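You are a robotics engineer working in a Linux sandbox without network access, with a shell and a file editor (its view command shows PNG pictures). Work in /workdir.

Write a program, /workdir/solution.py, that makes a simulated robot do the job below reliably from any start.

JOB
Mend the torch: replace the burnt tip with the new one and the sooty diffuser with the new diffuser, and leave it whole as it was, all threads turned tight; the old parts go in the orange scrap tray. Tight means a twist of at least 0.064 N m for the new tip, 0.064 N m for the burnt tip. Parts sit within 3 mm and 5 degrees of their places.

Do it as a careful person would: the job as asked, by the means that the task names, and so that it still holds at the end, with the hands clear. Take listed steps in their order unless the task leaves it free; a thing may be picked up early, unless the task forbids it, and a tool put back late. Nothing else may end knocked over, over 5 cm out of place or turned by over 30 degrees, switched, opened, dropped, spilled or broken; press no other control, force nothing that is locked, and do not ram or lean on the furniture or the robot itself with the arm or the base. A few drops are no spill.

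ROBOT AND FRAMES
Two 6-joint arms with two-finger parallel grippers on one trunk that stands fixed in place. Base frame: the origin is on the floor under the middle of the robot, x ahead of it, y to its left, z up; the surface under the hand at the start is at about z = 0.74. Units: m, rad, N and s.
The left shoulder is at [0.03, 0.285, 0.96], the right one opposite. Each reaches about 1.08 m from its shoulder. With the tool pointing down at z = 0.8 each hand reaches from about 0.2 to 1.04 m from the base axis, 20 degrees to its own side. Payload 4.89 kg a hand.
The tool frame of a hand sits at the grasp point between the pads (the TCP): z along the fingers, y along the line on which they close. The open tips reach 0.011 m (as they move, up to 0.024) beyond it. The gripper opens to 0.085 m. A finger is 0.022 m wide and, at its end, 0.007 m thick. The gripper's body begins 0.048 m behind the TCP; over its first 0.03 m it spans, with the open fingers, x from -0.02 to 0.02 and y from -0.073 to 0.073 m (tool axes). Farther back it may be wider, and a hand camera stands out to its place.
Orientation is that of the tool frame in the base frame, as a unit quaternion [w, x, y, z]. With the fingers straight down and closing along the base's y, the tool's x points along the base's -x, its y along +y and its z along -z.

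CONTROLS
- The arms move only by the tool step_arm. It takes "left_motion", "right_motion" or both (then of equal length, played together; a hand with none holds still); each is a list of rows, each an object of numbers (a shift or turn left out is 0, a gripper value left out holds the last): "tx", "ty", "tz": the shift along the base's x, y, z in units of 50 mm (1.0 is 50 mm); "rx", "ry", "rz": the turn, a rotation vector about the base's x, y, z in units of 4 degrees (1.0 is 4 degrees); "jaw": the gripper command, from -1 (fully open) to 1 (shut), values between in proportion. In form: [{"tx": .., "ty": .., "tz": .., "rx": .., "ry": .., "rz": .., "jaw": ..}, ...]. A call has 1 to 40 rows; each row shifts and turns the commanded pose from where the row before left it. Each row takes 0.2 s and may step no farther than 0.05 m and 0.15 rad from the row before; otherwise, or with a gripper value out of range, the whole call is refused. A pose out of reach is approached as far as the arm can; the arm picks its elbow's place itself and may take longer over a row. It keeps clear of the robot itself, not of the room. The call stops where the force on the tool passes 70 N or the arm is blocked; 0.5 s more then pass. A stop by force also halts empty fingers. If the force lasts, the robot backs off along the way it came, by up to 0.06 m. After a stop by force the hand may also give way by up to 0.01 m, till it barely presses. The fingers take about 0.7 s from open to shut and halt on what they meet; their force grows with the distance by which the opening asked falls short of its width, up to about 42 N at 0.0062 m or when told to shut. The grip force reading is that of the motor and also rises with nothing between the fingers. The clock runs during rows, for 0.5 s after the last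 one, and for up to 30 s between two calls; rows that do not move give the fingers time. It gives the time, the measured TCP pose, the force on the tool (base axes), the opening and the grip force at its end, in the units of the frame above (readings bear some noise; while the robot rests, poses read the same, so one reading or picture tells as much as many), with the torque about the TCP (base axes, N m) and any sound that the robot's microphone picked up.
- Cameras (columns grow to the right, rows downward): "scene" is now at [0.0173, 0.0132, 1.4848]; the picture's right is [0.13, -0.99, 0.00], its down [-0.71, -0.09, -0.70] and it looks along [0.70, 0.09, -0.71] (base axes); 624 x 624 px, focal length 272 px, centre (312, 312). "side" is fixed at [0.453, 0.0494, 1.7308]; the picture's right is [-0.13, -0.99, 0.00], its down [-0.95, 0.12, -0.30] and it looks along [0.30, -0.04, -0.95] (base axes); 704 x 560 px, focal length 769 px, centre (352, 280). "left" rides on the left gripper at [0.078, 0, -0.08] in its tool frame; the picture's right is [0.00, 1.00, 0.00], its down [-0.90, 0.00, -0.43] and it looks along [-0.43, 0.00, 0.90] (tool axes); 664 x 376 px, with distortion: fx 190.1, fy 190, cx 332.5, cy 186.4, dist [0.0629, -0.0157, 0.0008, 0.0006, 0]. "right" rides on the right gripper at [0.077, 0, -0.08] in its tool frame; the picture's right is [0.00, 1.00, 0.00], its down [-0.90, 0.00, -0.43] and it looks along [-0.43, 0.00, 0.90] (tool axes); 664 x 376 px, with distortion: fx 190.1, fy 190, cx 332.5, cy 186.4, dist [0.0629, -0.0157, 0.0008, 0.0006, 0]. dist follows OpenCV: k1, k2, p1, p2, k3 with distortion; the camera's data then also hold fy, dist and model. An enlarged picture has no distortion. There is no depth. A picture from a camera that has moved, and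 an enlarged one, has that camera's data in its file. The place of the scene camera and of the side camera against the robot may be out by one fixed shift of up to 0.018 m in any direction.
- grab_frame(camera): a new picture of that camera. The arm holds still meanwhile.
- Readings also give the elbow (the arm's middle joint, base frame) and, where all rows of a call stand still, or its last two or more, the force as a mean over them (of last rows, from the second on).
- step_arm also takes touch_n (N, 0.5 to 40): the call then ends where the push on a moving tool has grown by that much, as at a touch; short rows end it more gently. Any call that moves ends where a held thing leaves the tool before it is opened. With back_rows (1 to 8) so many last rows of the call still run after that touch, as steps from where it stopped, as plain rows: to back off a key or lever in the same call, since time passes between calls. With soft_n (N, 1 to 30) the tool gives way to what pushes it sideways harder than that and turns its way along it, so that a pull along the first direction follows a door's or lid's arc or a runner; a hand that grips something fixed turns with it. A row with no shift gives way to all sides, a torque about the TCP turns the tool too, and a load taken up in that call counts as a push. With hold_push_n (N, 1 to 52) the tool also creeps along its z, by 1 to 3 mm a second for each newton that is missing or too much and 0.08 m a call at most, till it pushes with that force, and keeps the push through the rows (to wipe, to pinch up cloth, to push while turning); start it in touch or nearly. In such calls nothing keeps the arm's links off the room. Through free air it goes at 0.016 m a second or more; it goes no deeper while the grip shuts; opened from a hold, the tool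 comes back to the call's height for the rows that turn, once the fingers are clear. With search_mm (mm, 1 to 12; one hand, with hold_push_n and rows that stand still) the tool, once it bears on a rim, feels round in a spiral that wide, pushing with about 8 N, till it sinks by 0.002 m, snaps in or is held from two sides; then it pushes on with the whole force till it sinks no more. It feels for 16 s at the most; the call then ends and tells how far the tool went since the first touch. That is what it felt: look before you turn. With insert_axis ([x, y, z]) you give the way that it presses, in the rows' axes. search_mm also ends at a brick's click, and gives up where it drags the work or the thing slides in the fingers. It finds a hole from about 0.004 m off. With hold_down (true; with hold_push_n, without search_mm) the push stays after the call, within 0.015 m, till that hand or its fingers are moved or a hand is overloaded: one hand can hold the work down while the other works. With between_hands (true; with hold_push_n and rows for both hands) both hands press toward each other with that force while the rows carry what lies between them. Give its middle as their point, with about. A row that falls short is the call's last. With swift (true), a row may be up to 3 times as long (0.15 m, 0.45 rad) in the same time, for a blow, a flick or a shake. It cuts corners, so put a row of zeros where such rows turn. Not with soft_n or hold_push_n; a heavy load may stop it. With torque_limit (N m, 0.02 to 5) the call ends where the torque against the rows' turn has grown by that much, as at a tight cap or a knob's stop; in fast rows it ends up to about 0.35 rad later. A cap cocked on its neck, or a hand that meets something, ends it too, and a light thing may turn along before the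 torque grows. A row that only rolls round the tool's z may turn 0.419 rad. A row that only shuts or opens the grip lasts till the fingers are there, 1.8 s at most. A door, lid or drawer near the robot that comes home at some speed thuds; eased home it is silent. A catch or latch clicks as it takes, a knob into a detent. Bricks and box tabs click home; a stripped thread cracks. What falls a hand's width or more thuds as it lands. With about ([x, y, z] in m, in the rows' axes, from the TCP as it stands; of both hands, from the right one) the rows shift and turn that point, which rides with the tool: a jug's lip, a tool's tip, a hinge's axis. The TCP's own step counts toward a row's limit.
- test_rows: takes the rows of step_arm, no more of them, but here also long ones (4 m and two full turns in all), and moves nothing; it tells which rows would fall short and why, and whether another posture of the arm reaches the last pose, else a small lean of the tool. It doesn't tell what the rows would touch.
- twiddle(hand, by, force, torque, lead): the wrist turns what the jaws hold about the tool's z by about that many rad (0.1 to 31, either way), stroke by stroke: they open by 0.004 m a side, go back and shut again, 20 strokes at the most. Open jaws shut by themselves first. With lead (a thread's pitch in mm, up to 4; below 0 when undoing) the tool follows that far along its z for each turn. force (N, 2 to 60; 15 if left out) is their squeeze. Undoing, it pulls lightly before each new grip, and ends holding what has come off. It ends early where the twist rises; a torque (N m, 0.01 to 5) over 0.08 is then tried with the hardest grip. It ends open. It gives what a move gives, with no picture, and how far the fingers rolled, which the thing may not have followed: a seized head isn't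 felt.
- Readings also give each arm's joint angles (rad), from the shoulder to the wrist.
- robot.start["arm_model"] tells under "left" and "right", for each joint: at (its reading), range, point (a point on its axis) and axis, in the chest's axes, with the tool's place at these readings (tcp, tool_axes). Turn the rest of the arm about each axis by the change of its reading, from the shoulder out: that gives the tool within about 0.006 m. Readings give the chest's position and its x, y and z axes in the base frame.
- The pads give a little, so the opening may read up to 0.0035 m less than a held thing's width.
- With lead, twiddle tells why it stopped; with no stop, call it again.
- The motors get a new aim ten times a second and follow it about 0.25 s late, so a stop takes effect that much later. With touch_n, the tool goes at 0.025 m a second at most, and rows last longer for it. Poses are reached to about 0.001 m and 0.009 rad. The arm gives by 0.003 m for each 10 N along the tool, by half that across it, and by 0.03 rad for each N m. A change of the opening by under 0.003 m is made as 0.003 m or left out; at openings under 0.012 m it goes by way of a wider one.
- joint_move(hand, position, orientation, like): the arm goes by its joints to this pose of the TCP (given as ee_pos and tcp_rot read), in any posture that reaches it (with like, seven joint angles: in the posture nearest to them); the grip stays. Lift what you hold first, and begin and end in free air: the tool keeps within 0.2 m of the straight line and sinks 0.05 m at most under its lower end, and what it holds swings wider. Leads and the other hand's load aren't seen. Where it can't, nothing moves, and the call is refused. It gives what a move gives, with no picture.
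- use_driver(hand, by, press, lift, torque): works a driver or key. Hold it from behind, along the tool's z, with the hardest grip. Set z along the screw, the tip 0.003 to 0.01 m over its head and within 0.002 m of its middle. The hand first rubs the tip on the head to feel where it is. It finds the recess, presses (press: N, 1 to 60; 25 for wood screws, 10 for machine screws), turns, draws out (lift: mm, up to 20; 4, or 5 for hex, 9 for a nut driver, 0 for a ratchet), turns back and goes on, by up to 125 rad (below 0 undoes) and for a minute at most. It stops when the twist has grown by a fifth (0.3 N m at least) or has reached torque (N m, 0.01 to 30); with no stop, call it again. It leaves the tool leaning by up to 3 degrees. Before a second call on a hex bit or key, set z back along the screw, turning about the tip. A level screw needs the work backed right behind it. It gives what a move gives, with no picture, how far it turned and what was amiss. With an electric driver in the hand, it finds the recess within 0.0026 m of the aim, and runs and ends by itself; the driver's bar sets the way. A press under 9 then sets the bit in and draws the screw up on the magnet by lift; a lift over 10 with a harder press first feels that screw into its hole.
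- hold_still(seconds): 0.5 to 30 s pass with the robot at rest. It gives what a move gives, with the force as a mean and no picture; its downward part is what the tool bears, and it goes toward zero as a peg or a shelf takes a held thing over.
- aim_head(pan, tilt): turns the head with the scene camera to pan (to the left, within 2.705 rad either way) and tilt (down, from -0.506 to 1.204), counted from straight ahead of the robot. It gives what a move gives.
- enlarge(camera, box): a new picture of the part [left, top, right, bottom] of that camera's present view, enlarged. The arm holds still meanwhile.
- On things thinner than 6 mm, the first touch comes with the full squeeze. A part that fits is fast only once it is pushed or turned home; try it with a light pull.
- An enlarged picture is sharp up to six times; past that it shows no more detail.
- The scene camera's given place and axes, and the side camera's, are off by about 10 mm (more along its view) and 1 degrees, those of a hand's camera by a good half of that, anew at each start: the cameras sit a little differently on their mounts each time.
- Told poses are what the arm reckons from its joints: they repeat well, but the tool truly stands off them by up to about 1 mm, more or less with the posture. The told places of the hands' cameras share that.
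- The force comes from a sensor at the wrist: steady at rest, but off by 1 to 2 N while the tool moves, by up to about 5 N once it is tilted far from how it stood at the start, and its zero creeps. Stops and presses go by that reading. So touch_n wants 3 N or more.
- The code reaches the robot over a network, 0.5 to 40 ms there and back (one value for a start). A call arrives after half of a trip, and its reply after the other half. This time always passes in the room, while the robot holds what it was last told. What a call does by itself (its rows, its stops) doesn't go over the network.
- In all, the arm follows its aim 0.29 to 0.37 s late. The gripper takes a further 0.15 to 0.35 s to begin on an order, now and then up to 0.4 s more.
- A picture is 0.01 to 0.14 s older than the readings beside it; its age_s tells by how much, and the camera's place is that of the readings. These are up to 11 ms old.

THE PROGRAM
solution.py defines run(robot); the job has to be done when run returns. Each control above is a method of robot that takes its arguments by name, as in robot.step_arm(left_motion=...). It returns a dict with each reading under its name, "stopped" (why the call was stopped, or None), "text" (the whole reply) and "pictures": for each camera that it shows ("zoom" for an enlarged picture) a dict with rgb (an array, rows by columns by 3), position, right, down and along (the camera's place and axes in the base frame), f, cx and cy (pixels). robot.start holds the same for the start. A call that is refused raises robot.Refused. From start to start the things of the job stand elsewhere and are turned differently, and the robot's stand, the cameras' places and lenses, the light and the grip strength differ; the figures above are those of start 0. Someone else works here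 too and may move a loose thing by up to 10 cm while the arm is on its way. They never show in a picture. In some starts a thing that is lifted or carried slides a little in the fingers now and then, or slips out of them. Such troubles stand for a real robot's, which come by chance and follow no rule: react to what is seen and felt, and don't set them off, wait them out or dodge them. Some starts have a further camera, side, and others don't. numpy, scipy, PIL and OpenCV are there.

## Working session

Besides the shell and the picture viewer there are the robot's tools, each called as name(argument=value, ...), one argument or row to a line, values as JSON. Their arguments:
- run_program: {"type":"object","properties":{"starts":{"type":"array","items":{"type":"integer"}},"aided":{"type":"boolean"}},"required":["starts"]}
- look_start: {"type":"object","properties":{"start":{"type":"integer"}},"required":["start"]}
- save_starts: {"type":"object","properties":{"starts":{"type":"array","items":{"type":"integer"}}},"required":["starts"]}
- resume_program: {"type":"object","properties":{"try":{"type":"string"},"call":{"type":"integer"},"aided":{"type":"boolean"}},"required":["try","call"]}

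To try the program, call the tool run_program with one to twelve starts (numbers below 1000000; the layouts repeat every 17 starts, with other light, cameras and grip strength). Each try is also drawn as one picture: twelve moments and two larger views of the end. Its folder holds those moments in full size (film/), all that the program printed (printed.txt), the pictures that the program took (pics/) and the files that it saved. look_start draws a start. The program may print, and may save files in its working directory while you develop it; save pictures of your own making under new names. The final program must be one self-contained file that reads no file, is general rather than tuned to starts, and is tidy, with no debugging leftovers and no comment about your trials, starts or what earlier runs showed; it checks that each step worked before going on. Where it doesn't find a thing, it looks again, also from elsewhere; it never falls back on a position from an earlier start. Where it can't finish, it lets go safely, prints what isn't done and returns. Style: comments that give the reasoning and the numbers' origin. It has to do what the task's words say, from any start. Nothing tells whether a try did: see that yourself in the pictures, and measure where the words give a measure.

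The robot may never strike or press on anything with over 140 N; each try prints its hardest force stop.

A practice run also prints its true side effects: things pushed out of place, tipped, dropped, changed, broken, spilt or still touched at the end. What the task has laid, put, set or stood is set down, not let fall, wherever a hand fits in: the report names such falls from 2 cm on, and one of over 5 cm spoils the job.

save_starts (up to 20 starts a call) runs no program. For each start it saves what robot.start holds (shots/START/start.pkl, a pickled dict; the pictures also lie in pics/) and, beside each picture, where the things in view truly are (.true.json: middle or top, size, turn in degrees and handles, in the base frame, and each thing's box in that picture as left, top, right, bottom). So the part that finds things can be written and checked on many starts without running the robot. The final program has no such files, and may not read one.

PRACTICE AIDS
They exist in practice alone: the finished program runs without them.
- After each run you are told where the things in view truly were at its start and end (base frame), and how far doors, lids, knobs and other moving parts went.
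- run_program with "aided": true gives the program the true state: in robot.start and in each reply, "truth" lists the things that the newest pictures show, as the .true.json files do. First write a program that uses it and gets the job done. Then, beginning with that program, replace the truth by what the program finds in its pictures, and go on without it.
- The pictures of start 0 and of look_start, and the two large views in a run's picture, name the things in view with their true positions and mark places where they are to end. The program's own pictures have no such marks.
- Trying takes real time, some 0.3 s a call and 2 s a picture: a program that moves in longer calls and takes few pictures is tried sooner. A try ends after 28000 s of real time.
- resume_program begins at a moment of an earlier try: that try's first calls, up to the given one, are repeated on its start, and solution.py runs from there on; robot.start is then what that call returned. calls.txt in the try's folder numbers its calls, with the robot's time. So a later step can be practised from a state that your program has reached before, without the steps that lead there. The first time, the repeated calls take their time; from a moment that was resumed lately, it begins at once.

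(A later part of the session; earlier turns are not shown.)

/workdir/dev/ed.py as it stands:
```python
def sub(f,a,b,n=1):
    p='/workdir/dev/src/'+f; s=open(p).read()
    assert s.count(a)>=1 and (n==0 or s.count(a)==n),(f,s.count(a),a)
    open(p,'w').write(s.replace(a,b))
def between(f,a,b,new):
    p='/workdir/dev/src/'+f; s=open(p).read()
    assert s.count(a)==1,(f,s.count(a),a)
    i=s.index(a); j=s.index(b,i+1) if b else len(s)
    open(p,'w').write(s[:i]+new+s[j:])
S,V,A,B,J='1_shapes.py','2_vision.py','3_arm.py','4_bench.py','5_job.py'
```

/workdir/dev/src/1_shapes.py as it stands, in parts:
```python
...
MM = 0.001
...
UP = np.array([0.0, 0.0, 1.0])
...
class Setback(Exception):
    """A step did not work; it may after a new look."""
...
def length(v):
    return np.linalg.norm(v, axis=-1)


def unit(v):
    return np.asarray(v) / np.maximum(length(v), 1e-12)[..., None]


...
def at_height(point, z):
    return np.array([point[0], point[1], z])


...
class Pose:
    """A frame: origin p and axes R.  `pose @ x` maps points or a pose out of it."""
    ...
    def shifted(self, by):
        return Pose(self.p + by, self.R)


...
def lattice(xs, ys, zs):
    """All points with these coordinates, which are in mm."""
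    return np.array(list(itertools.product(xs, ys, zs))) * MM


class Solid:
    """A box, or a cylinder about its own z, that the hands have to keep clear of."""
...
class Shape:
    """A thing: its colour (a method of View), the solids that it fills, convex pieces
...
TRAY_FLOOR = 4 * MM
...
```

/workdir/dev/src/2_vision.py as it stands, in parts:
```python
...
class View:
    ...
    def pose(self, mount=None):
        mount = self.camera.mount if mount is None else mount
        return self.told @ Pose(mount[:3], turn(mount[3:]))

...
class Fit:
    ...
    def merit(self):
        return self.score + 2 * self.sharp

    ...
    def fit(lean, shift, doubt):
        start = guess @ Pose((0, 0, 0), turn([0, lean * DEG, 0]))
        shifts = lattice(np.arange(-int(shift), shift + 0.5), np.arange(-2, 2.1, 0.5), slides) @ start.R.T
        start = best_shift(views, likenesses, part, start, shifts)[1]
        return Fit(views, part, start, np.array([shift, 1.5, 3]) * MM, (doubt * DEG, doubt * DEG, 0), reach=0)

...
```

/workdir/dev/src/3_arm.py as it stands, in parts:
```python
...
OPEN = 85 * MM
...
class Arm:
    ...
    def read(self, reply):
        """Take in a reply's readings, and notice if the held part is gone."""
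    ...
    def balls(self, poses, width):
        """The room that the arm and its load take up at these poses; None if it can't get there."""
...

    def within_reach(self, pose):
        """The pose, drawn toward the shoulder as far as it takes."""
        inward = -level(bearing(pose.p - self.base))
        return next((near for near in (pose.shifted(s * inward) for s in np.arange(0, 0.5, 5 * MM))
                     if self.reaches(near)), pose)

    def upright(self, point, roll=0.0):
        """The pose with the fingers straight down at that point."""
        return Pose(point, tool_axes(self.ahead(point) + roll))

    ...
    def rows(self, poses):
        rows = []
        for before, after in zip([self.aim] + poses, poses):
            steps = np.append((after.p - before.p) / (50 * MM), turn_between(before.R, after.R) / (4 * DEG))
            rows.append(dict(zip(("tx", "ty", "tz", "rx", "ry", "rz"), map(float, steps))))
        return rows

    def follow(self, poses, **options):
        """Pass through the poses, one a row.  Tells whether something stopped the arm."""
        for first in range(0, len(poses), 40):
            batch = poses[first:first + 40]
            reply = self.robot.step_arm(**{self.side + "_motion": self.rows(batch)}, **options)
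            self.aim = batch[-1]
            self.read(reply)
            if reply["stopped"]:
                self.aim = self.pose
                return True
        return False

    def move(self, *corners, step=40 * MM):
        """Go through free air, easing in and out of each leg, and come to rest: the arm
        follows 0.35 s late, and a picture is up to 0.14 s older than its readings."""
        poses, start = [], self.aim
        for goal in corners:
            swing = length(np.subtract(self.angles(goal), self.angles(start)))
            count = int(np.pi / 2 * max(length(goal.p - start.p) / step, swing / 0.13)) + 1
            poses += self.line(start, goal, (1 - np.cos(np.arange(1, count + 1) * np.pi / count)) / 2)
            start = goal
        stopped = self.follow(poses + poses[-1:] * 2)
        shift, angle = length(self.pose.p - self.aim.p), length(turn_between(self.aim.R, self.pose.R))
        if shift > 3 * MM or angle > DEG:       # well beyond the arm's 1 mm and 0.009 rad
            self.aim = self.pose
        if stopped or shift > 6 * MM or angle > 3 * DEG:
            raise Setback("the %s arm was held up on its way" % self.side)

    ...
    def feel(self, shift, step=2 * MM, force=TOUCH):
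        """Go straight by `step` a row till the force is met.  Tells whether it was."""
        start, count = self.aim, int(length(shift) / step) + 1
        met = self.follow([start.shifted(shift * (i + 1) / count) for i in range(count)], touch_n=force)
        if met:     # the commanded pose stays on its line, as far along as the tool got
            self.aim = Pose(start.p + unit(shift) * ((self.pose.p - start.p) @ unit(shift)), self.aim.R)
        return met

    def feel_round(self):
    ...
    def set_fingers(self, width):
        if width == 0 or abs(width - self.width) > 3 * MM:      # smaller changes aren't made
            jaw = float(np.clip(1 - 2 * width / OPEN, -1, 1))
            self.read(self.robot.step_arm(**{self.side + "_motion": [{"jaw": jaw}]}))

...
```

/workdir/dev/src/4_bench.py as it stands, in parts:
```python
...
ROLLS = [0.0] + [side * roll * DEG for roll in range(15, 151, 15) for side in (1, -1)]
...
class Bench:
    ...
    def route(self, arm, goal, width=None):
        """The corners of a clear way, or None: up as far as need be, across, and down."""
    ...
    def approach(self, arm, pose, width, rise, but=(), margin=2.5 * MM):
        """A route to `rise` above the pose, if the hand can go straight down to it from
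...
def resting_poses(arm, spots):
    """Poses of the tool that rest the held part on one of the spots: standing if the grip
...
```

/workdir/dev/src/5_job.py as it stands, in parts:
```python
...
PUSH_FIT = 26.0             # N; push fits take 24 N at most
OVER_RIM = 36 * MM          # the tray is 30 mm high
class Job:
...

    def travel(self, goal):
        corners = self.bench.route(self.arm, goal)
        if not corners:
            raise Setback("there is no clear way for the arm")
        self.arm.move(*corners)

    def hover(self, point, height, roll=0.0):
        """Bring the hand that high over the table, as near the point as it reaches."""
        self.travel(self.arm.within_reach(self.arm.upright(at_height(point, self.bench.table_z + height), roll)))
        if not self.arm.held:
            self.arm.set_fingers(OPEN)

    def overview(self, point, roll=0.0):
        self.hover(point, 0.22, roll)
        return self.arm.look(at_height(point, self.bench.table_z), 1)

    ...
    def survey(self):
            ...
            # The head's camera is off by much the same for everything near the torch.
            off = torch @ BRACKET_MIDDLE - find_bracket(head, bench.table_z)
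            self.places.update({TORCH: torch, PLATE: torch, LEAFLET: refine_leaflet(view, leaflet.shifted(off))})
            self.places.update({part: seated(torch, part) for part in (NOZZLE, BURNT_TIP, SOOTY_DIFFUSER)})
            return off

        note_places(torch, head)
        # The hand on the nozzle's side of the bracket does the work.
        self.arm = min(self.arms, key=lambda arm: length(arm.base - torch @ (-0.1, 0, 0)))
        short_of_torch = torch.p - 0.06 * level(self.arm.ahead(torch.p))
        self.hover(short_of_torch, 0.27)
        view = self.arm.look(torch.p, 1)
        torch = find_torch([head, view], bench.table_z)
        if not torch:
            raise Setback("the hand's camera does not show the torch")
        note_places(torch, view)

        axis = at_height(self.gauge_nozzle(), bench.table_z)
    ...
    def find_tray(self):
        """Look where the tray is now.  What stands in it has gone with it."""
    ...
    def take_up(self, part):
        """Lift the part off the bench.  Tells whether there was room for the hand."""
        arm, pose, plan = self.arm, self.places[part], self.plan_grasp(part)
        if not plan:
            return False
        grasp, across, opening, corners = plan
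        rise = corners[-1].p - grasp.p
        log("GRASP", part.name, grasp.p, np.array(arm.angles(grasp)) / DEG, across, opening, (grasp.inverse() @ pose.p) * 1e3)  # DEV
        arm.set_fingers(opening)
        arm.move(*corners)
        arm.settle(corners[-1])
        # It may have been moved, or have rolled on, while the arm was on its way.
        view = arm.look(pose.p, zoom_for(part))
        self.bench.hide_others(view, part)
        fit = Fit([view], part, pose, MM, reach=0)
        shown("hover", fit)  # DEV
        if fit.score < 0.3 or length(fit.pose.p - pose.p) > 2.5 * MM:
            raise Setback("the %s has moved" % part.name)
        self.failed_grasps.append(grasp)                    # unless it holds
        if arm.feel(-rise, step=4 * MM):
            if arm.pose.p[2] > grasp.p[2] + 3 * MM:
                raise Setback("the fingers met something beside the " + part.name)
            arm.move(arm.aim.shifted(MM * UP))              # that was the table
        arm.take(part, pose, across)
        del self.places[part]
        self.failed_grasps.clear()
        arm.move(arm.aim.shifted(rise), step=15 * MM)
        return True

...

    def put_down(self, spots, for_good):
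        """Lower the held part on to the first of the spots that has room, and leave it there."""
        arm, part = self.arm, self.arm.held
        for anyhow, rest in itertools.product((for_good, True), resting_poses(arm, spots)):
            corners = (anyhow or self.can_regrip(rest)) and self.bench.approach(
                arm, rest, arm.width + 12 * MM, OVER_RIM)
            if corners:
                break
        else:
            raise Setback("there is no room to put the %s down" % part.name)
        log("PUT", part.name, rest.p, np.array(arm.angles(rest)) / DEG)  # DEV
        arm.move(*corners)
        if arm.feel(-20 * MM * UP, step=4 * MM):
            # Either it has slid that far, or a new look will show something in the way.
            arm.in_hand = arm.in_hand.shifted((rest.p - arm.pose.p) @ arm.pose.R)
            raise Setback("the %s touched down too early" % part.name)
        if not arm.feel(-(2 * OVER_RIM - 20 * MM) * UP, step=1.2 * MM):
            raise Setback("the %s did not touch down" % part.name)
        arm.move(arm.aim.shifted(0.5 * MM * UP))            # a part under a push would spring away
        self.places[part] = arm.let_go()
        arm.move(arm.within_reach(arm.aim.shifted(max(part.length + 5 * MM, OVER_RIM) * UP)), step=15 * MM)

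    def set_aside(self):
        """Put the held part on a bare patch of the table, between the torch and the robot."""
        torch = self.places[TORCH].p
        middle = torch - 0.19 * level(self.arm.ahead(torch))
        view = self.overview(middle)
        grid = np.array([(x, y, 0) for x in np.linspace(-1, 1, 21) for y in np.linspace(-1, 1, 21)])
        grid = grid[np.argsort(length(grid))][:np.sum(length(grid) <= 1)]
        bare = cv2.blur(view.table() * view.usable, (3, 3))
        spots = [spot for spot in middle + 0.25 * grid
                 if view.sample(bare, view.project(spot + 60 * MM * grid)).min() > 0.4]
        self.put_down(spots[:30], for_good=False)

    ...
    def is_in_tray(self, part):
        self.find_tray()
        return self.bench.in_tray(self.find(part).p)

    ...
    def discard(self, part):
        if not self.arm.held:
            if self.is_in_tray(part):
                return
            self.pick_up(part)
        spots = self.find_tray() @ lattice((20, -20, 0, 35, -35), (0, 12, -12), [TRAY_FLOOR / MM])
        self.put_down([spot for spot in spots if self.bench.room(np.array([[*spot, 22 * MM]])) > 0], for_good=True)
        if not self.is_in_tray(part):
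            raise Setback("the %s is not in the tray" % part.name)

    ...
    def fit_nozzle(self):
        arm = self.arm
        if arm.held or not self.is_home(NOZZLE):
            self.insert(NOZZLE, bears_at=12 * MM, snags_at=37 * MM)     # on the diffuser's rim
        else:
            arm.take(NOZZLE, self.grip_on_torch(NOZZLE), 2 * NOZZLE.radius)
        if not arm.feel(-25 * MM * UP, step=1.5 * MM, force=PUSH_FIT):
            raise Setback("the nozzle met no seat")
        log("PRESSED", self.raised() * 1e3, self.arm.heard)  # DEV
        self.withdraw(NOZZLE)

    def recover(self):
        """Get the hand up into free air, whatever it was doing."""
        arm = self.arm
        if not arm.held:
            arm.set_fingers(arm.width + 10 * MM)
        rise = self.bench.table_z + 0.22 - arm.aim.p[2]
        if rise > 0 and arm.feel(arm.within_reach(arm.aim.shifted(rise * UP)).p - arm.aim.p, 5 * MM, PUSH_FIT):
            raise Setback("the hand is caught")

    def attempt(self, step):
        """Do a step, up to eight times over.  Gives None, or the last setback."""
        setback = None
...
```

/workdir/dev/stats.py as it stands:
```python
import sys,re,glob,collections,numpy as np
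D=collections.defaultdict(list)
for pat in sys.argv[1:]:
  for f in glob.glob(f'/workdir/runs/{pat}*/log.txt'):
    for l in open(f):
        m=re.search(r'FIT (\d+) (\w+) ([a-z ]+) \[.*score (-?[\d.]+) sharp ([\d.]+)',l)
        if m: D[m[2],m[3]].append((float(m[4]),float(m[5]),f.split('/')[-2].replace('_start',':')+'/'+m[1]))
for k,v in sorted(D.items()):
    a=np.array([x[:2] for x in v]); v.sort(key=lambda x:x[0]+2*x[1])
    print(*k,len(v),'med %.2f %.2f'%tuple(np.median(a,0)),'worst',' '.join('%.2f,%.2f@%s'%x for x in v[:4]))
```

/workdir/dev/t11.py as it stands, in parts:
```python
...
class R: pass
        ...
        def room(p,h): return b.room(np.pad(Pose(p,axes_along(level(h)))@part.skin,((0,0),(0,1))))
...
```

```bash
cd /workdir/dev; for r in 120 134; do grep -n "SETBACK\|hover sooty\|GRASP sooty\|locate2 sooty.*sharp 0.[6-9]" ../runs/017_start$r/log.txt | sed -E 's/([0-9]\.[0-9]{4})[0-9]+/\1/g; s/ +/ /g' | cut -c1-220 | head -24; echo; done;  grep -n "SETBACK\|PUT\|GRASP\|TRAY\|locate2" ../runs/017_start124/log.txt | sed -E 's/([0-9]\.[0-9]{4})[0-9]+/\1/g; s/ +/ /g' | cut -c1-220 | head -80
```

```text
59:[ 110.6 #52] SETBACK the nozzle slipped out of the fingers 
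104:[ 312.7 #91] SETBACK the burnt tip slipped out of the fingers 
137:[ 371.1 #119] SETBACK the burnt tip slipped out of the fingers 
174:[ 428.5 #150] SETBACK the sooty diffuser slipped out of the fingers 
331:[ 716.3 #264] SETBACK the sooty diffuser is nowhere in sight 
508:[1019.3 #391] SETBACK the sooty diffuser is nowhere in sight 
683:[1359.0 #518] SETBACK the sooty diffuser is nowhere in sight 
821:[1650.0 #622] SETBACK the right arm was held up on its way 
842:[1685.8 #640] FIT 204 locate2 sooty diffuser [0.7511 0.0255 0.7495] axis [0. 0. 1.] score 0.62 sharp 0.81 moved [ 0.1 -0.2 -0.7] [0. 0. 0.] vs truth [ 0.1 -1.5 -1.5]
843:[1685.8 #640] GRASP sooty diffuser [0.7539 0.0191 0.7695] [113.4213 0. ] 0.0197 0.0397 [-7. 0. 19.3338]
846:[1695.3 #643] FIT 205 hover sooty diffuser [0.7508 0.0254 0.7496] axis [0. 0. 1.] score 0.09 sharp 0.89 moved [-0.3 -0.1 -0.6] [0. 0. 0.] vs truth [-0.2 -1.6 -1.4]
847:[1695.3 #643] SETBACK the sooty diffuser has moved 
859:[1716.9 #652] FIT 207 locate2 sooty diffuser [0.7508 0.0251 0.7499] axis [0. 0. 1.] score 0.62 sharp 0.80 moved [-0.3 -0.5 -0.3] [0. 0. 0.] vs truth [-0.2 -1.9 -1.1]
860:[1716.9 #652] GRASP sooty diffuser [0.7536 0.0187 0.7695] [113.4001 0. ] 0.0197 0.0397 [-7. 0. 19.3338]
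866:[1730.1 #658] FIT 208 hover sooty diffuser [0.7506 0.0252 0.7497] axis [0. 0. 1.] score 0.12 sharp 0.88 moved [-0.2 0.2 -0.5] [0. 0. 0.] vs truth [-0.4 -1.8 -1.3]
867:[1730.1 #658] SETBACK the sooty diffuser has moved 
879:[1751.7 #667] FIT 210 locate2 sooty diffuser [0.7509 0.0253 0.7497] axis [0. 0. 1.] score 0.62 sharp 0.82 moved [ 0.1 -1. -0.5] [0. 0. 0.] vs truth [-0.1 -1.7 -1.3]
880:[1751.7 #667] GRASP sooty diffuser [0.7537 0.0189 0.7695] [113.4139 0. ] 0.0197 0.0397 [-7. 0. 19.3338]
884:[1762.4 #671] FIT 211 hover sooty diffuser [0.7509 0.0254 0.7496] axis [0. 0. 1.] score 0.09 sharp 0.88 moved [-0. 0.1 -0.6] [0. 0. 0.] vs truth [-0.1 -1.6 -1.4]
885:[1762.4 #671] SETBACK the sooty diffuser has moved 
910:[1801.7 #689] SETBACK the new diffuser slipped out of the fingers 
971:[1894.3 #738] SETBACK the new diffuser slipped out of the fingers 
1067:[2027.3 #809] SETBACK the new tip slipped out of the fingers 
1123:[2125.3 #855] SETBACK the new tip slipped out of the fingers 

58:[ 113.7 #51] SETBACK the nozzle slipped out of the fingers 
102:[ 322.4 #89] SETBACK the burnt tip slipped out of the fingers 
140:[ 398.4 #121] SETBACK the burnt tip slipped out of the fingers 
202:[ 499.5 #172] SETBACK the sooty diffuser slipped out of the fingers 
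224:[ 534.1 #191] FIT 32 locate2 sooty diffuser [0.7191 0.1348 0.7513] axis [0. 0. 1.] score 0.58 sharp 0.83 moved [ 1. -0.1 -0.3] [0. 0. 0.] vs truth [-0.9 1.8 0.3]
225:[ 534.1 #191] GRASP sooty diffuser [0.7191 0.1348 0.7709] [76.1422 0. ] 0.0197 0.0397 [ 0. 0. 19.3338]
231:[ 543.1 #197] FIT 33 hover sooty diffuser [0.7191 0.135 0.751 ] axis [0. 0. 1.] score 0.14 sharp 0.85 moved [-0. 0.2 -0.6] [0. 0. 0.] vs truth [-0.9 2. -0. ]
232:[ 543.1 #197] SETBACK the sooty diffuser has moved 
244:[ 563.5 #206] FIT 35 locate2 sooty diffuser [0.7194 0.1349 0.7513] axis [0. 0. 1.] score 0.58 sharp 0.84 moved [ 0.3 0.1 -0.3] [0. 0. 0.] vs truth [-0.6 1.9 0.3]
245:[ 563.5 #206] GRASP sooty diffuser [0.7194 0.1349 0.7709] [76.1387 0. ] 0.0197 0.0397 [ 0. 0. 19.3338]
248:[ 568.7 #209] FIT 36 hover sooty diffuser [0.7191 0.135 0.7511] axis [0. 0. 1.] score 0.15 sharp 0.85 moved [-0.3 0.1 -0.5] [0. 0. 0.] vs truth [-0.9 2. 0.1]
249:[ 568.7 #209] SETBACK the sooty diffuser has moved 
261:[ 589.0 #218] FIT 38 locate2 sooty diffuser [0.7192 0.135 0.7514] axis [0. 0. 1.] score 0.60 sharp 0.82 moved [-0.1 0.1 -0.2] [0. 0. 0.] vs truth [-0.8 2. 0.4]
262:[ 589.0 #218] GRASP sooty diffuser [0.7192 0.135 0.7709] [76.1472 0. ] 0.0197 0.0397 [ 0. 0. 19.3338]
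268:[ 598.2 #224] FIT 39 hover sooty diffuser [0.7193 0.1349 0.751 ] axis [0. 0. 1.] score 0.15 sharp 0.87 moved [ 0. -0. -0.6] [0. 0. 0.] vs truth [-0.7 1.9 0. ]
269:[ 598.2 #224] SETBACK the sooty diffuser has moved 
281:[ 618.7 #233] FIT 41 locate2 sooty diffuser [0.7193 0.135 0.7512] axis [0. 0. 1.] score 0.58 sharp 0.82 moved [ 0.1 0.1 -0.4] [0. 0. 0.] vs truth [-0.7 2. 0.2]
282:[ 618.7 #233] GRASP sooty diffuser [0.7193 0.135 0.7709] [76.1467 0. ] 0.0197 0.0397 [ 0. 0. 19.3338]
288:[ 627.9 #239] FIT 42 hover sooty diffuser [0.7193 0.135 0.7509] axis [0. 0. 1.] score 0.19 sharp 0.89 moved [-0.1 -0. -0.7] [0. 0. 0.] vs truth [-0.7 2. -0.1]
289:[ 627.9 #239] SETBACK the sooty diffuser has moved 
301:[ 648.2 #248] FIT 44 locate2 sooty diffuser [0.7193 0.135 0.7511] axis [0. 0. 1.] score 0.59 sharp 0.80 moved [-0.1 -0.1 -0.5] [0. 0. 0.] vs truth [-0.7 2. 0.1]
302:[ 648.2 #248] GRASP sooty diffuser [0.7193 0.135 0.7709] [76.1456 0. ] 0.0197 0.0397 [ 0. 0. 19.3338]
306:[ 654.6 #252] FIT 45 hover sooty diffuser [0.7192 0.1351 0.7509] axis [0. 0. 1.] score 0.16 sharp 0.85 moved [-0. 0.1 -0.7] [0. 0. 0.] vs truth [-0.8 2.1 -0.1]
307:[ 654.6 #252] SETBACK the sooty diffuser has moved 

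34:[ 70.6 #32] FIT 5 locate2 new tip [ 0.8212 -0.1157 0.7583] axis [0. 0. 1.] score 0.92 sharp 0.90 moved [ 0.7 -0.6 0.1] [0. 0. 0.] vs truth [-0.8 1.3 0.3]
43:[ 81.6 #38] FIT 7 locate2 new diffuser [ 0.7074 -0.1685 0.7507] axis [0. 0. 1.] score 0.82 sharp 0.95 moved [0.3 0.5 0.1] [0. 0. 0.] vs truth [-0.6 0.5 -0.3]
57:[ 109.3 #50] SETBACK the nozzle slipped out of the fingers 
84:[ 161.6 #74] FIT 14 locate2 nozzle [ 0.8169 -0.1338 0.754 ] axis [ 0.954 0.3 -0.002] score 0.77 sharp 0.86 moved [-0.6 0.1 0.4] [0.6 0.1 0. ] vs truth [-0.1 1.2 -0. ]
100:[ 313.4 #88] TRAY [0.7389 0.173 0.7397] 59
101:[ 313.4 #88] PUT burnt tip [0.7283 0.1558 0.7785] [32.0102 0.0612]
104:[ 316.7 #90] SETBACK the burnt tip slipped out of the fingers 
109:[ 326.4 #95] TRAY [0.7387 0.1732 0.7397] 58
126:[ 355.1 #109] FIT 19 locate2 burnt tip [0.7491 0.1717 0.7499] axis [ 0.89 0.456 -0.019] score 0.65 sharp 0.83 moved [-0.2 1.1 -0.1] [-9.1 1.1 0. ] vs truth [ 0.1 0.7 -0.1]
139:[ 375.9 #120] TRAY [0.739 0.1728 0.7397] 58
140:[ 375.9 #120] SETBACK there is no room to put the sooty diffuser down 
142:[ 378.4 #122] TRAY [0.7391 0.1729 0.7397] 58
143:[ 378.4 #122] SETBACK there is no room to put the sooty diffuser down 
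145:[ 381.0 #124] TRAY [0.7389 0.173 0.7397] 58
146:[ 381.0 #124] SETBACK there is no room to put the sooty diffuser down 
148:[ 383.6 #126] TRAY [0.7391 0.173 0.7397] 58
149:[ 383.6 #126] SETBACK there is no room to put the sooty diffuser down 
151:[ 386.1 #128] TRAY [0.7391 0.173 0.7397] 58
152:[ 386.1 #128] SETBACK there is no room to put the sooty diffuser down 
154:[ 388.6 #130] TRAY [0.739 0.1729 0.7397] 58
155:[ 388.6 #130] SETBACK there is no room to put the sooty diffuser down 
157:[ 391.2 #132] TRAY [0.739 0.173 0.7397] 59
158:[ 391.2 #132] SETBACK there is no room to put the sooty diffuser down 
160:[ 393.8 #134] TRAY [0.7391 0.173 0.7397] 58
161:[ 393.8 #134] SETBACK there is no room to put the sooty diffuser down 
164:[ 398.3 #136] SETBACK the sooty diffuser slipped out of the fingers 
176:[ 411.2 #144] FIT 22 locate2 new diffuser [ 0.7073 -0.1685 0.7509] axis [0. 0. 1.] score 0.83 sharp 0.95 moved [-0.1 -0.1 0.3] [0. 0. 0.] vs truth [-0.7 0.5 -0.1]
178:[ 411.2 #144] GRASP new diffuser [ 0.7073 -0.1685 0.7699] [10.1038 0. ] 0.0197 0.0397 [ 0. 0. 19.3338]
186:[ 422.5 #151] SETBACK the new diffuser slipped out of the fingers 
206:[ 461.7 #168] FIT 27 locate2 new diffuser [ 0.7075 -0.1677 0.7507] axis [0. 0. 1.] score 0.84 sharp 0.95 moved [-0.5 0.5 0.1] [0. 0. 0.] vs truth [-0.5 1.3 -0.3]
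208:[ 461.7 #168] GRASP new diffuser [ 0.7075 -0.1677 0.7699] [10.174 0. ] 0.0197 0.0397 [ 0. 0. 19.3338]
220:[ 480.6 #179] SETBACK the new diffuser slipped out of the fingers 
240:[ 515.0 #196] FIT 32 locate2 new diffuser [ 0.7343 -0.111 0.7506] axis [0. 0. 1.] score 0.83 sharp 0.95 moved [-0.7 -0.5 0. ] [0. 0. 0.] vs truth [-0.7 1. -0.4]
242:[ 515.0 #196] GRASP new diffuser [ 0.7343 -0.111 0.7699] [14.2093 0. ] 0.0197 0.0397 [ 0. 0. 19.3338]
281:[ 568.3 #224] FIT 38 locate2 new tip [ 0.8397 -0.16 0.7457] axis [ 0.174 -0.985 -0.004] score 0.81 sharp 0.79 moved [-0. 0.1 -0.4] [2. 0.2 0. ] vs truth [-0.3 1. -0.3]
289:[ 578.4 #228] FIT 40 locate2 nozzle [ 0.8169 -0.1341 0.7538] axis [ 0.954 0.301 -0.002] score 0.89 sharp 0.83 moved [-0.4 0.9 0.4] [12.5 0.1 0. ] vs truth [-0.1 0.9 -0.2]
290:[ 578.4 #228] GRASP nozzle [ 0.8075 -0.1371 0.7696] [17.4994 20. ] 0.0274 0.0474 [-3.7563 0. 18.5438]
301:[ 601.5 #239] PUT nozzle [ 0.631 -0.0733 0.7707] [95.5434 20.4978]
308:[ 618.0 #245] SETBACK the hand cannot get at the new tip 
318:[ 637.1 #252] FIT 43 locate2 new tip [ 0.8393 -0.1597 0.7462] axis [ 0.181 -0.983 -0.013] score 0.95 sharp 0.93 moved [-0.5 -0.4 -0.4] [1.6 0.7 0. ] vs truth [-0.7 1.3 0.2]
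320:[ 637.1 #252] GRASP new tip [ 0.8359 -0.1603 0.7652] [10.4291 10. ] 0.037 0.044 [-0.0034 0. 19.7411]
331:[ 655.1 #262] SETBACK the new tip slipped out of the fingers 
351:[ 689.5 #279] FIT 48 locate2 new tip [ 0.617 -0.0492 0.7459] axis [-0.11 0.993 0.04 ] score 0.34 sharp 0.37 moved [-0.2 -3.1 0.4] [ 5.7 -2.3 0. ] vs truth [-206. 101.8 -0.1]
357:[ 698.1 #283] FIT 50 locate2 new tip [ 0.8223 -0.1496 0.7464] axis [ 0.195 -0.981 -0.017] score 0.94 sharp 0.94 moved [-0.7 -1.4 -0.5] [0.7 1. 0. ] vs truth [-0.7 1.4 0.4]
359:[ 698.1 #283] GRASP new tip [ 0.8237 -0.1565 0.7674] [101.2701 30. ] 0.012 0.032 [ 4.6881 0. 22.2384]
368:[ 718.6 #292] PUT new tip [ 0.7234 -0.1241 0.7648] [-30.3829 -61.1714]
382:[ 744.3 #303] FIT 53 locate2 new tip [ 0.7036 -0.1114 0.7582] axis [0. 0. 1.] score 0.92 sharp 0.89 moved [ 0.7 -0.1 -0. ] [0. 0. 0.] vs truth [-0.4 1.6 0.2]
383:[ 744.3 #303] GRASP new tip [ 0.7036 -0.1114 0.7751] [14.7992 0. ] 0.012 0.032 [ 0. 0. 16.8978]
434:[ 912.8 #343] FIT 58 locate2 nozzle [ 0.6219 -0.064 0.7544] axis [-0.092 0.996 -0.003] score 0.93 sharp 0.89 moved [-1. 2.8 0.1] [6.7 0.2 0. ] vs truth [-1.1 1. 0.4]
436:[ 912.8 #343] GRASP nozzle [ 0.6215 -0.0598 0.7696] [-84.7235 30. ] 0.0274 0.0474 [ 4.4702 0. 16.0441]
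444:[ 933.9 #351] PUT nozzle [ 0.6453 -0.0658 0.7802] [ -9.4566 -60.2398]
458:[ 959.5 #362] FIT 61 locate2 nozzle [ 0.631 -0.0614 0.776 ] axis [0. 0. 1.] score 0.90 sharp 0.92 moved [-0.5 -0.3 0.3] [0. 0. 0.] vs truth [ 0. 0.6 -0. ]
459:[ 959.5 #362] GRASP nozzle [ 0.631 -0.0614 0.7855] [20.6679 0. ] 0.0274 0.0474 [0. 0. 9.8071]
477:[ 994.0 #375] SETBACK the nozzle met no seat 
```

```bash
cd /workdir/dev; python3 stats.py 013 014 016 017 | grep -i "hover\|inhand\|ontorch"; grep -h "SETBACK" ../runs/01[0-3]*/log.txt | cut -c1-120; grep -l "has moved" ../runs/*/log.txt; ./lg 017_start124 368 376;  ./lg 017_start132 50 80 | grep -v resting
```

```text
hover burnt tip 27 med 0.86 0.84 worst 0.55,0.54@017:134/20 0.53,0.69@017:126/20 0.69,0.62@016:120/16 0.41,0.77@016:128/16
hover new diffuser 96 med 0.84 0.96 worst 0.00,0.00@014:116/37 0.65,0.73@017:126/43 0.43,0.95@014:114/44 0.84,0.81@017:126/40
hover new tip 185 med 0.95 0.95 worst 0.00,0.05@016:127/35 0.64,0.33@014:122/46 0.62,0.38@016:125/35 0.55,0.86@017:120/250
hover nozzle 87 med 0.92 0.90 worst -0.05,0.03@013:106/23 0.87,0.60@017:120/261 0.85,0.72@016:126/75 0.81,0.80@016:121/175
hover sooty diffuser 27 med 0.51 0.85 worst 0.39,0.69@016:120/46 0.12,0.85@017:134/51 0.14,0.85@017:134/33 0.15,0.85@017:134/36
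inhand new diffuser 70 med 0.36 0.69 worst 0.34,0.38@017:120/220 0.37,0.38@013:103/71 0.36,0.39@017:120/229 0.35,0.40@013:103/39
inhand new tip 33 med 0.91 0.72 worst 0.87,0.50@013:105/18 0.87,0.56@017:120/257 0.87,0.58@013:107/51 0.85,0.60@014:120/61
inhand nozzle 33 med 0.87 0.84 worst 0.87,0.69@014:114/70 0.88,0.70@014:119/50 0.82,0.76@017:120/270 0.87,0.74@017:128/336
ontorch burnt tip 82 med 0.67 0.80 worst 0.23,0.30@017:128/114 0.13,0.38@017:128/258 0.22,0.36@017:120/21 0.22,0.36@017:131/16
ontorch new diffuser 72 med 0.81 0.70 worst 0.01,0.20@014:118/59 0.00,0.21@014:114/46 -0.02,0.22@014:118/52 0.00,0.21@017:128/322
ontorch new tip 64 med 0.59 0.66 worst 0.12,0.33@017:134/60 0.09,0.36@017:135/41 0.16,0.34@017:126/52 0.16,0.34@017:115/37
ontorch nozzle 188 med 0.66 0.38 worst 0.02,0.11@014:117/11 0.02,0.12@017:115/12 0.02,0.13@017:115/10 0.11,0.10@014:114/13
ontorch sooty diffuser 93 med 0.41 0.66 worst 0.21,0.26@017:135/18 0.26,0.25@017:132/16 0.29,0.24@017:133/138 0.29,0.25@017:133/19
[ 427.5 #159] SETBACK the right arm was held up on its way
[ 658.4 #244] SETBACK the nozzle slipped out of the fingers
[ 436.9 #161] SETBACK the new diffuser is not home
[ 840.9 #315] SETBACK the right arm was held up on its way
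[ 581.0 #228] SETBACK the new diffuser does not sit straight in the fingers 
[ 806.9 #349] SETBACK the new diffuser does not sit straight in the fingers 
[1026.3 #465] SETBACK the new diffuser does not sit straight in the fingers 
[1244.8 #581] SETBACK the new diffuser does not sit straight in the fingers 
[1471.6 #703] SETBACK the new diffuser does not sit straight in the fingers 
[1503.1 #719] SETBACK the new diffuser slipped out of the fingers 
[ 115.0 #54] SETBACK the nozzle slipped out of the fingers 
[ 602.6 #195] SETBACK the nozzle has moved 
[ 654.7 #218] SETBACK the nozzle slipped out of the fingers 
[ 505.5 #173] SETBACK the sooty diffuser is nowhere in sight 
[ 650.1 #235] SETBACK the sooty diffuser is nowhere in sight 
[ 787.4 #293] SETBACK the sooty diffuser is nowhere in sight 
[ 939.4 #356] SETBACK the sooty diffuser is nowhere in sight 
../runs/009_start16/log.txt
../runs/013_start106/log.txt
../runs/014_start116/log.txt
../runs/016_start127/log.txt
../runs/017_start120/log.txt
../runs/017_start134/log.txt
[970.7 #368] . r [0.6315 -0.0616 0.7861] yaw 21 tilt -0.1 err [1.6 0.3 0.6] 0.3 w 27.3 F [0.8 -0.4 0. ] Tz 0.0 q7 0.00 
[973.5 #369] . r [0.631 -0.0614 0.8698] yaw 21 tilt -0.1 err [1.1 0.5 0.3] 0.3 w 27.3 F [0.9 0.1 -1.6] Tz -0.01 q7 0.00 
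[976.6 #370] . r [0.8355 0.0017 0.9643] yaw 20 tilt -0.1 err [1.7 0.6 0.2] 0.4 w 26.7 F [0.6 -0.1 -1.5] Tz 0.0 q7 -0.01 
[976.6 #371] straight 0.85 0.87 askew 0.85 0.87 [0.0428 1.1808 -0.4437] [-0.0011 0.0031 1. ]
[976.6 #371] FIT 63 inhand nozzle [0.8347 0.0027 0.9535] axis [0.001 0.001 1. ] score 0.85 sharp 0.87 moved [-0. 0.2 0.6] [-0.1 0. 0. ] vs truth [-0.3 0.7 -0.5]
[976.6 #371] INHAND nozzle exp [0.3341 0. 10.4019] [0.0013 0.0043 -1. ] seen [0.3398 1.2218 10.8389] [0.001 0.0013 -1. ] foot diff [0.0133 1.3289 0.4373]
[978.0 #372] . r [0.8342 -0.0001 0.9427] yaw 20 tilt -0.1 err [1.4 0.4 0.4] 0.4 w 26.7 F [1.1 -0.3 -1.8] Tz -0.01 q7 -0.01 
[978.0 #372] AIM [-0.3629 -0.2002 0.1623]
[986.6 #373] . r [0.8347 0.0003 0.8944] yaw 20 tilt 0.0 err [1.9 0.8 -0.1] 0.3 w 26.7 F [1. -0.3 -1.3] Tz 0.0 q7 -0.01 
[990.0 #374] . r [0.8343 0.0003 0.8815] yaw 20 tilt -0.1 err [1.5 0.8 13.3] 0.4 w 26.7 F [0.9 -0.1 -1.3] Tz 0.0 q7 -0.01 stopped in row 14 (right hand): TOUCH
[990.0 #374] INSERT nozzle raised 9.9622 [-0.2629 0.1998]
[994.0 #375] . r [0.8347 0.0001 0.8707] yaw 20 tilt 0.3 err [1.9 0.6 14.2] 0.6 w 26.7 F [-4. -3. 23.8] Tz -0.06 q7 -0.00 heard: snap
[994.0 #375] SETBACK the nozzle met no seat 
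[998.8 #376] . r [0.8347 0.001 0.9593] yaw 20 tilt -0.2 err [1.9 1.5 -0.4] 0.3 w 26.7 F [1.2 0.1 -1.4] Tz -0.02 q7 -0.00 heard: pop
[117.1 #51] . r [0.6607 -0.0471 0.9581] yaw 21 tilt 0.3 err [-0.2 0.5 0.8] 0.3 w 0.0 F [0.3 0.4 -0.1] Tz 0.0 q7 -0.00 
[117.1 #51] SETBACK the nozzle slipped out of the fingers 
[118.3 #52] . r [0.6607 -0.0471 0.9581] yaw 21 tilt 0.3 err [0. 0. 0.] 0.0 w 9.9 F [0.2 0.3 -0.2] Tz 0.0 q7 -0.00 
[119.2 #53] . r [0.6607 -0.047 0.9604] yaw 21 tilt 0.3 err [0. 0.1 0.4] 0.0 w 9.9 F [0.3 0. -0.4] Tz 0.0 q7 -0.00 
[123.5 #54] . r [0.7849 -0.002 0.9586] yaw -264 tilt -0.0 err [1.3 -1.2 8.6] 0.3 w 10.6 F [-0.2 -2.6 15.4] Tz -0.01 q7 -1.31 
[123.5 #54] SETBACK the right arm was held up on its way 
[125.1 #55] . r [0.7852 -0.0021 0.9582] yaw -264 tilt -0.1 err [0.3 -0.1 -0.4] 0.2 w 20.1 F [-0. -0.2 0.1] Tz 0.0 q7 -1.31 
[126.0 #56] . r [0.784 -0.0012 0.9516] yaw -264 tilt 0.0 err [-0.9 0.8 -8.4] 0.6 w 20.1 F [-0.2 0.4 0.9] Tz 0.0 q7 -1.31 
[127.2 #57] . r [0.7829 0. 0.9416] yaw -264 tilt 0.0 err [-0.7 0.8 -8.4] 0.3 w 20.1 F [0. 0.2 0.6] Tz 0.01 q7 -1.30 
[127.2 #57] SETBACK the right arm was held up on its way 
[128.5 #58] . r [0.7818 -0.0001 0.9415] yaw -264 tilt 0.0 err [-1.1 -0.1 -0.1] 0.0 w 30.0 F [0.1 0. 0.7] Tz 0.01 q7 -1.30 
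[129.9 #59] . r [0.7825 -0.0002 0.9597] yaw -264 tilt 0.0 err [-0.4 -0.2 -0.3] 0.0 w 30.0 F [0.6 0.2 -0.2] Tz -0.02 q7 -1.30 
[131.2 #60] . r [0.7836 -0.0013 0.9496] yaw -264 tilt 0.0 err [-0. -0.5 -0.4] 0.3 w 30.0 F [0. 0.3 0.3] Tz 0.02 q7 -1.31 
[132.9 #61] . r [0.7835 -0.0013 0.9497] yaw -264 tilt 0.0 err [-0.1 -0.5 -0.3] 0.3 w 85.1 F [0. 0.3 0.5] Tz 0.02 q7 -1.31 
[137.2 #63] . r [0.7834 -0.0007 0.9497] yaw 21 tilt 0.0 err [-0.2 0.1 -0.3] 0.3 w 85.1 F [-0.1 0.4 0. ] Tz -0.01 q7 0.00 
[137.2 #64] straight 0.52 0.19 askew 0.73 0.88 [-2.3746 1.2508 11.9038] [-0.0681 0.0349 0.9971]
[137.2 #64] FIT 9 ontorch nozzle [0.7824 -0.0032 0.8729] axis [-0.035 -0.068 0.997] score 0.73 sharp 0.88 moved [-1.7 -0.7 0.1] [-2. 4.1 0. ] vs truth [-0.6 -1.2 -0.1]
[138.9 #65] . r [0.7836 -0.0005 0.9471] yaw 21 tilt 0.0 err [-0. 0.3 -0.2] 0.3 w 85.1 F [0.3 0.2 0.3] Tz 0.0 q7 0.00 
[140.4 #66] . r [0.7836 -0.0005 0.9471] yaw 21 tilt 0.0 err [-0. 0.3 -0.2] 0.3 w 41.4 F [0.2 0.1 0.5] Tz 0.0 q7 0.00 
[143.7 #67] . r [0.7834 -0.0007 0.8836] yaw 21 tilt 0.0 err [-0.2 0.1 0.3] 0.3 w 41.0 F [-0.4 0.1 0.3] Tz 0.0 q7 0.00 
[145.1 #68] . r [0.7835 -0.001 0.8837] yaw 21 tilt 0.0 err [-0.1 -0.2 0.4] 0.2 w 27.4 F [-0.1 -0.3 0.5] Tz 0.01 q7 0.00 
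[150.4 #69] . r [0.7838 -0.0007 0.9523] yaw 21 tilt 0.0 err [0.2 0.1 0.9] 0.3 w 27.4 F [0.2 0.1 -1.8] Tz -0.02 q7 0.00 
[153.0 #70] . r [0.6053 -0.068 0.9606] yaw 21 tilt 0.0 err [-0.8 0.4 0.6] 0.3 w 27.4 F [0.3 0.1 -1.2] Tz 0.0 q7 0.00 
[153.0 #71] PUT nozzle [0.6059 -0.0685 0.7868] [20.8458 0.0206]
[155.7 #72] . r [0.6051 -0.0689 0.8239] yaw 21 tilt 0.0 err [-0.8 -0.4 1.1] 0.3 w 27.4 F [0.2 -0. -1.1] Tz 0.0 q7 0.00 
[157.5 #73] . r [0.6055 -0.0685 0.804 ] yaw 21 tilt 0.0 err [-0.4 0. 1.2] 0.3 w 27.4 F [0.2 0. -0.7] Tz 0.02 q7 0.00 
[161.5 #74] . r [0.6057 -0.0686 0.7877] yaw 21 tilt 0.0 err [-0.2 -0.1 32.1] 0.3 w 27.4 F [0.7 -0.3 0. ] Tz 0.01 q7 0.00 stopped in row 17 (right hand): TOUCH
[162.8 #75] . r [0.6059 -0.0686 0.7886] yaw 21 tilt 0.0 err [0. -0.1 0.4] 0.2 w 27.4 F [0. -0.3 -1. ] Tz 0.01 q7 0.00 
[164.0 #76] . r [0.606 -0.0686 0.7886] yaw 21 tilt 0.0 err [0.1 -0.1 0.4] 0.2 w 37.6 F [0.1 -0.3 -0.1] Tz 0.01 q7 0.00 
[166.9 #77] . r [0.6053 -0.0682 0.8655] yaw 21 tilt 0.0 err [-0.6 0.3 0.3] 0.2 w 37.6 F [0.2 0. -0.6] Tz -0.02 q7 0.00 
[166.9 #77] STEP unscrew the burnt tip
[171.1 #78] . r [0.7835 -0.0007 0.9501] yaw -264 tilt -0.3 err [-0.1 0.1 0.1] 0.4 w 37.6 F [0. -0.2 -0.3] Tz -0.01 q7 -1.31 
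[172.6 #79] . r [0.7835 -0.0007 0.9502] yaw -264 tilt -0.3 err [-0.1 0.1 0.2] 0.4 w 85.1 F [0. -0.1 -0.3] Tz -0.01 q7 -1.31 
```

```bash
cd /workdir/dev; cat > e.py <<'E'
from ed import *
between(A,"    def follow(","    def move(",'''    def follow(self, poses, **options):
        """Pass through the poses, one a row.  Gives the robot's words if something stopped
        the arm.  After a stop or a row that falls short, rows count from where it is."""
        for first in range(0, len(poses), 40):
            batch = poses[first:first + 40]
            reply = self.robot.step_arm(**{self.side + "_motion": self.rows(batch)}, **options)
            self.aim = batch[-1]
            self.read(reply)
            if reply["stopped"]:
                self.aim = self.pose
                return reply["text"]
            if "out of reach" in reply["text"]:
                self.aim = self.pose
                if length(batch[-1].p - self.pose.p) > 6 * MM:
                    raise Setback("the %s arm fell short" % self.side)
        return ""

''')
sub(A,'''        met = self.follow([start.shifted(shift * (i + 1) / count) for i in range(count)], touch_n=force)
        if met:     # the commanded pose stays on its line, as far along as the tool got
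            self.aim = Pose(start.p + unit(shift) * ((self.pose.p - start.p) @ unit(shift)), self.aim.R)
        return met
''','''        stop = self.follow([start.shifted(shift * (i + 1) / count) for i in range(count)], touch_n=force)
        if "row's line" in stop:    # a touch leaves the commanded pose on it, as far along as the tool got
            self.aim = Pose(start.p + unit(shift) * ((self.pose.p - start.p) @ unit(shift)), self.aim.R)
        return bool(stop)
''')
sub(A,'''    def within_reach(self, pose):''','''    def bulk(self):
        """The arm as it stands, with the 30 mm by which the robot keeps its arms apart."""
        return Shape("arm", None, [Solid(Pose(ball[:3]), np.full(3, ball[3] + 30 * MM), is_round=True)
                                   for ball in self.balls([self.pose], OPEN) if ball[3] > 40 * MM])

    def within_reach(self, pose):''')
sub(J,'''        self.arm = min(self.arms, key=lambda arm: length(arm.base - torch @ (-0.1, 0, 0)))
''','''        self.arm, idle = sorted(self.arms, key=lambda arm: length(arm.base - torch @ (-0.1, 0, 0)))
        self.places[idle.bulk()] = Pose((0, 0, 0))
''')
between(J,"    def hover(","    def overview(",'''    def hover(self, point, height, roll=0.0):
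        """Bring the hand that high over the table, as near the point and the roll as it can."""
        arm, point = self.arm, at_height(point, self.bench.table_z + height)
        self.travel(*(arm.within_reach(arm.upright(point, roll + change)) for change in ROLLS[:7]))
        if not arm.held:
            arm.set_fingers(OPEN)

''')
between(J,"    def travel(","    def hover(",'''    def travel(self, *goals):
        """Go to the first of the poses to which there is a clear way."""
        corners = next(filter(None, (self.bench.route(self.arm, goal) for goal in goals)), None)
        if not corners:
            raise Setback("there is no clear way for the arm")
        self.arm.move(*corners)

''')
sub(J,"        if fit.score < 0.3 or length(fit.pose.p - pose.p) > 2.5 * MM:","        if fit.merit() < 1.0 or length(fit.pose.p - pose.p) > 2.5 * MM:")
sub(J,'''        if not arm.feel(-25 * MM * UP, step=1.5 * MM, force=PUSH_FIT):''','''        # The fit is 12 mm long, and the arm gives by up to 15 mm under this push.
        if not arm.feel(-40 * MM * UP, step=1.5 * MM, force=PUSH_FIT):''')
sub(J,'''            raise Setback("the hand is caught")
''','''            raise Setback("the hand is caught")
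        if not arm.held:
            arm.set_fingers(OPEN)       # they pass over whatever has landed on the torch
''')
between(J,"    def put_down(","        else:\n            raise Setback(\"there is no room to put",'''    def put_down(self, rests):
        """Lower the held part to the first of these poses that has room, and leave it there."""
        arm, part = self.arm, self.arm.held
        for rest in rests:
            corners = self.bench.approach(arm, rest, arm.width + 12 * MM, OVER_RIM)
            if corners:
                break
''')
sub(J,'''        self.put_down(spots[:30], for_good=False)''','''        rests = list(resting_poses(self.arm, spots[:30]))
        self.put_down(itertools.chain(filter(self.can_regrip, rests), rests))''')
between(J,"        spots = self.find_tray() @","        if not self.is_in_tray(part):\n            raise",'''        # Each part gets one half of the tray; failing that, any spot in it will do.
        tray, floor = self.find_tray(), [TRAY_FLOOR / MM]
        roomy = [spot for spot in tray @ lattice((20, -20, 0, 35, -35), (0, 12, -12), floor)
                 if self.bench.room(np.array([[*spot, 22 * MM]])) > 0]
        others = tray @ lattice(range(-45, 46, 10), (0, 12, -12, 24, -24), floor)
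        self.put_down(itertools.chain(resting_poses(self.arm, roomy), resting_poses(self.arm, others)))
''')
E
python3 e.py; grep -n "def survey" -A8 src/5_job.py; cat t11.py | head -40; ls ../shots | head -30
```

```text
49:    def survey(self):
50-        """Find the torch and what stands round it: from the head, then with the hand."""
51-        bench = self.bench
52-        for arm in self.arms:
53-            self.park(arm)
54-        head, torch, leaflet = self.look_round()
55-
56-        def note_places(torch, view):
57-            # The head's camera is off by much the same for everything near the torch.
exec(open('lib.py').read()); exec(open('src/5_job.py').read())
def log(*a): pass
def trace(*a): pass
class R: pass
def setup(n):
    r=R(); r.start=pickle.load(open('/workdir/shots/%d/start.pkl'%(n%17),'rb'))
    job=Job(r); L=open(glob.glob('/workdir/runs/01[34]_start%d/log.txt'%n)[0]).read()
    for s in (TORCH,PLATE,LEAFLET,TRAY,BLOCK):
        m=re.search(r"'%s': \(array\(\[(.*?)\]\), (-?\d+)"%s.name,L); p=np.array(m[1].split(','),float); p[2]=.74
        job.places[s]=Pose(p,turn(int(m[2])*DEG*UP))
    job.places[LEAFLET]=job.places[LEAFLET]@Pose((-.013,0,0))
    if n==110: job.places[LEAFLET]=Pose((.826,.04,.74),turn(-12.7*DEG*UP))
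    if n==115: job.places[LEAFLET]=Pose((.923,-.045,.74),turn(-15.4*DEG*UP))
    return job
def sample(i):
    g=np.random.default_rng(i); job=setup(102+i%17); b=job.bench; part=[NEW_TIP,NEW_DIFFUSER,NOZZLE][i%3]
    while 1:   # roll sideways until it touches something
        p=job.places[TORCH].p+np.r_[g.uniform(-.2,.1),g.uniform(-.25,.25),part.radius]; h=g.uniform(0,6.283)
        if b.in_tray(p): p[2]+=TRAY_FLOOR
        def room(p,h): return b.room(np.pad(Pose(p,axes_along(level(h)))@part.skin,((0,0),(0,1))))
        if room(p,h)<.001: continue
        for k in range(150):
            p=p+.001*level(h+np.pi/2)
            if room(p,h)<.001: break
        else: continue
        if i%2:   # swing parallel
            for k in range(90):
                o=[(p+.0005*level(h+np.pi/2),h+d*DEG) for d in np.array([0,1,-1,2,-2])*.06/part.length]
                o=[x for x in o if room(*x)>0]
                if not o: break
                p,h=o[0]
        return job,part,Pose(p,axes_along(level(h)))
def one(i):
    job,part,pose=sample(i); arm=job.arm; job.places[part]=pose
    arm.aim=arm.pose=arm.within_reach(arm.upright(at_height(job.places[TORCH].p,.96)))
    t=time.process_time(); vp=job.bench.viewpoints(arm,part,pose.p); okv=bool(vp) and all(job.bench.route(arm,v) for v in vp)
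    if okv: arm.aim=arm.pose=vp[-1]
    try: res=job.plan_grasp(part); ok=True
    except Setback: ok=False
    balls=np.pad(pose@part.skin,((0,0),(0,1)))
0
1
10
1008
1011
1019
11
12
13
14
15
16
17
18
19
2
25
3
33
4
42
5
50
5000
5001
59
6
67
7
77777
```

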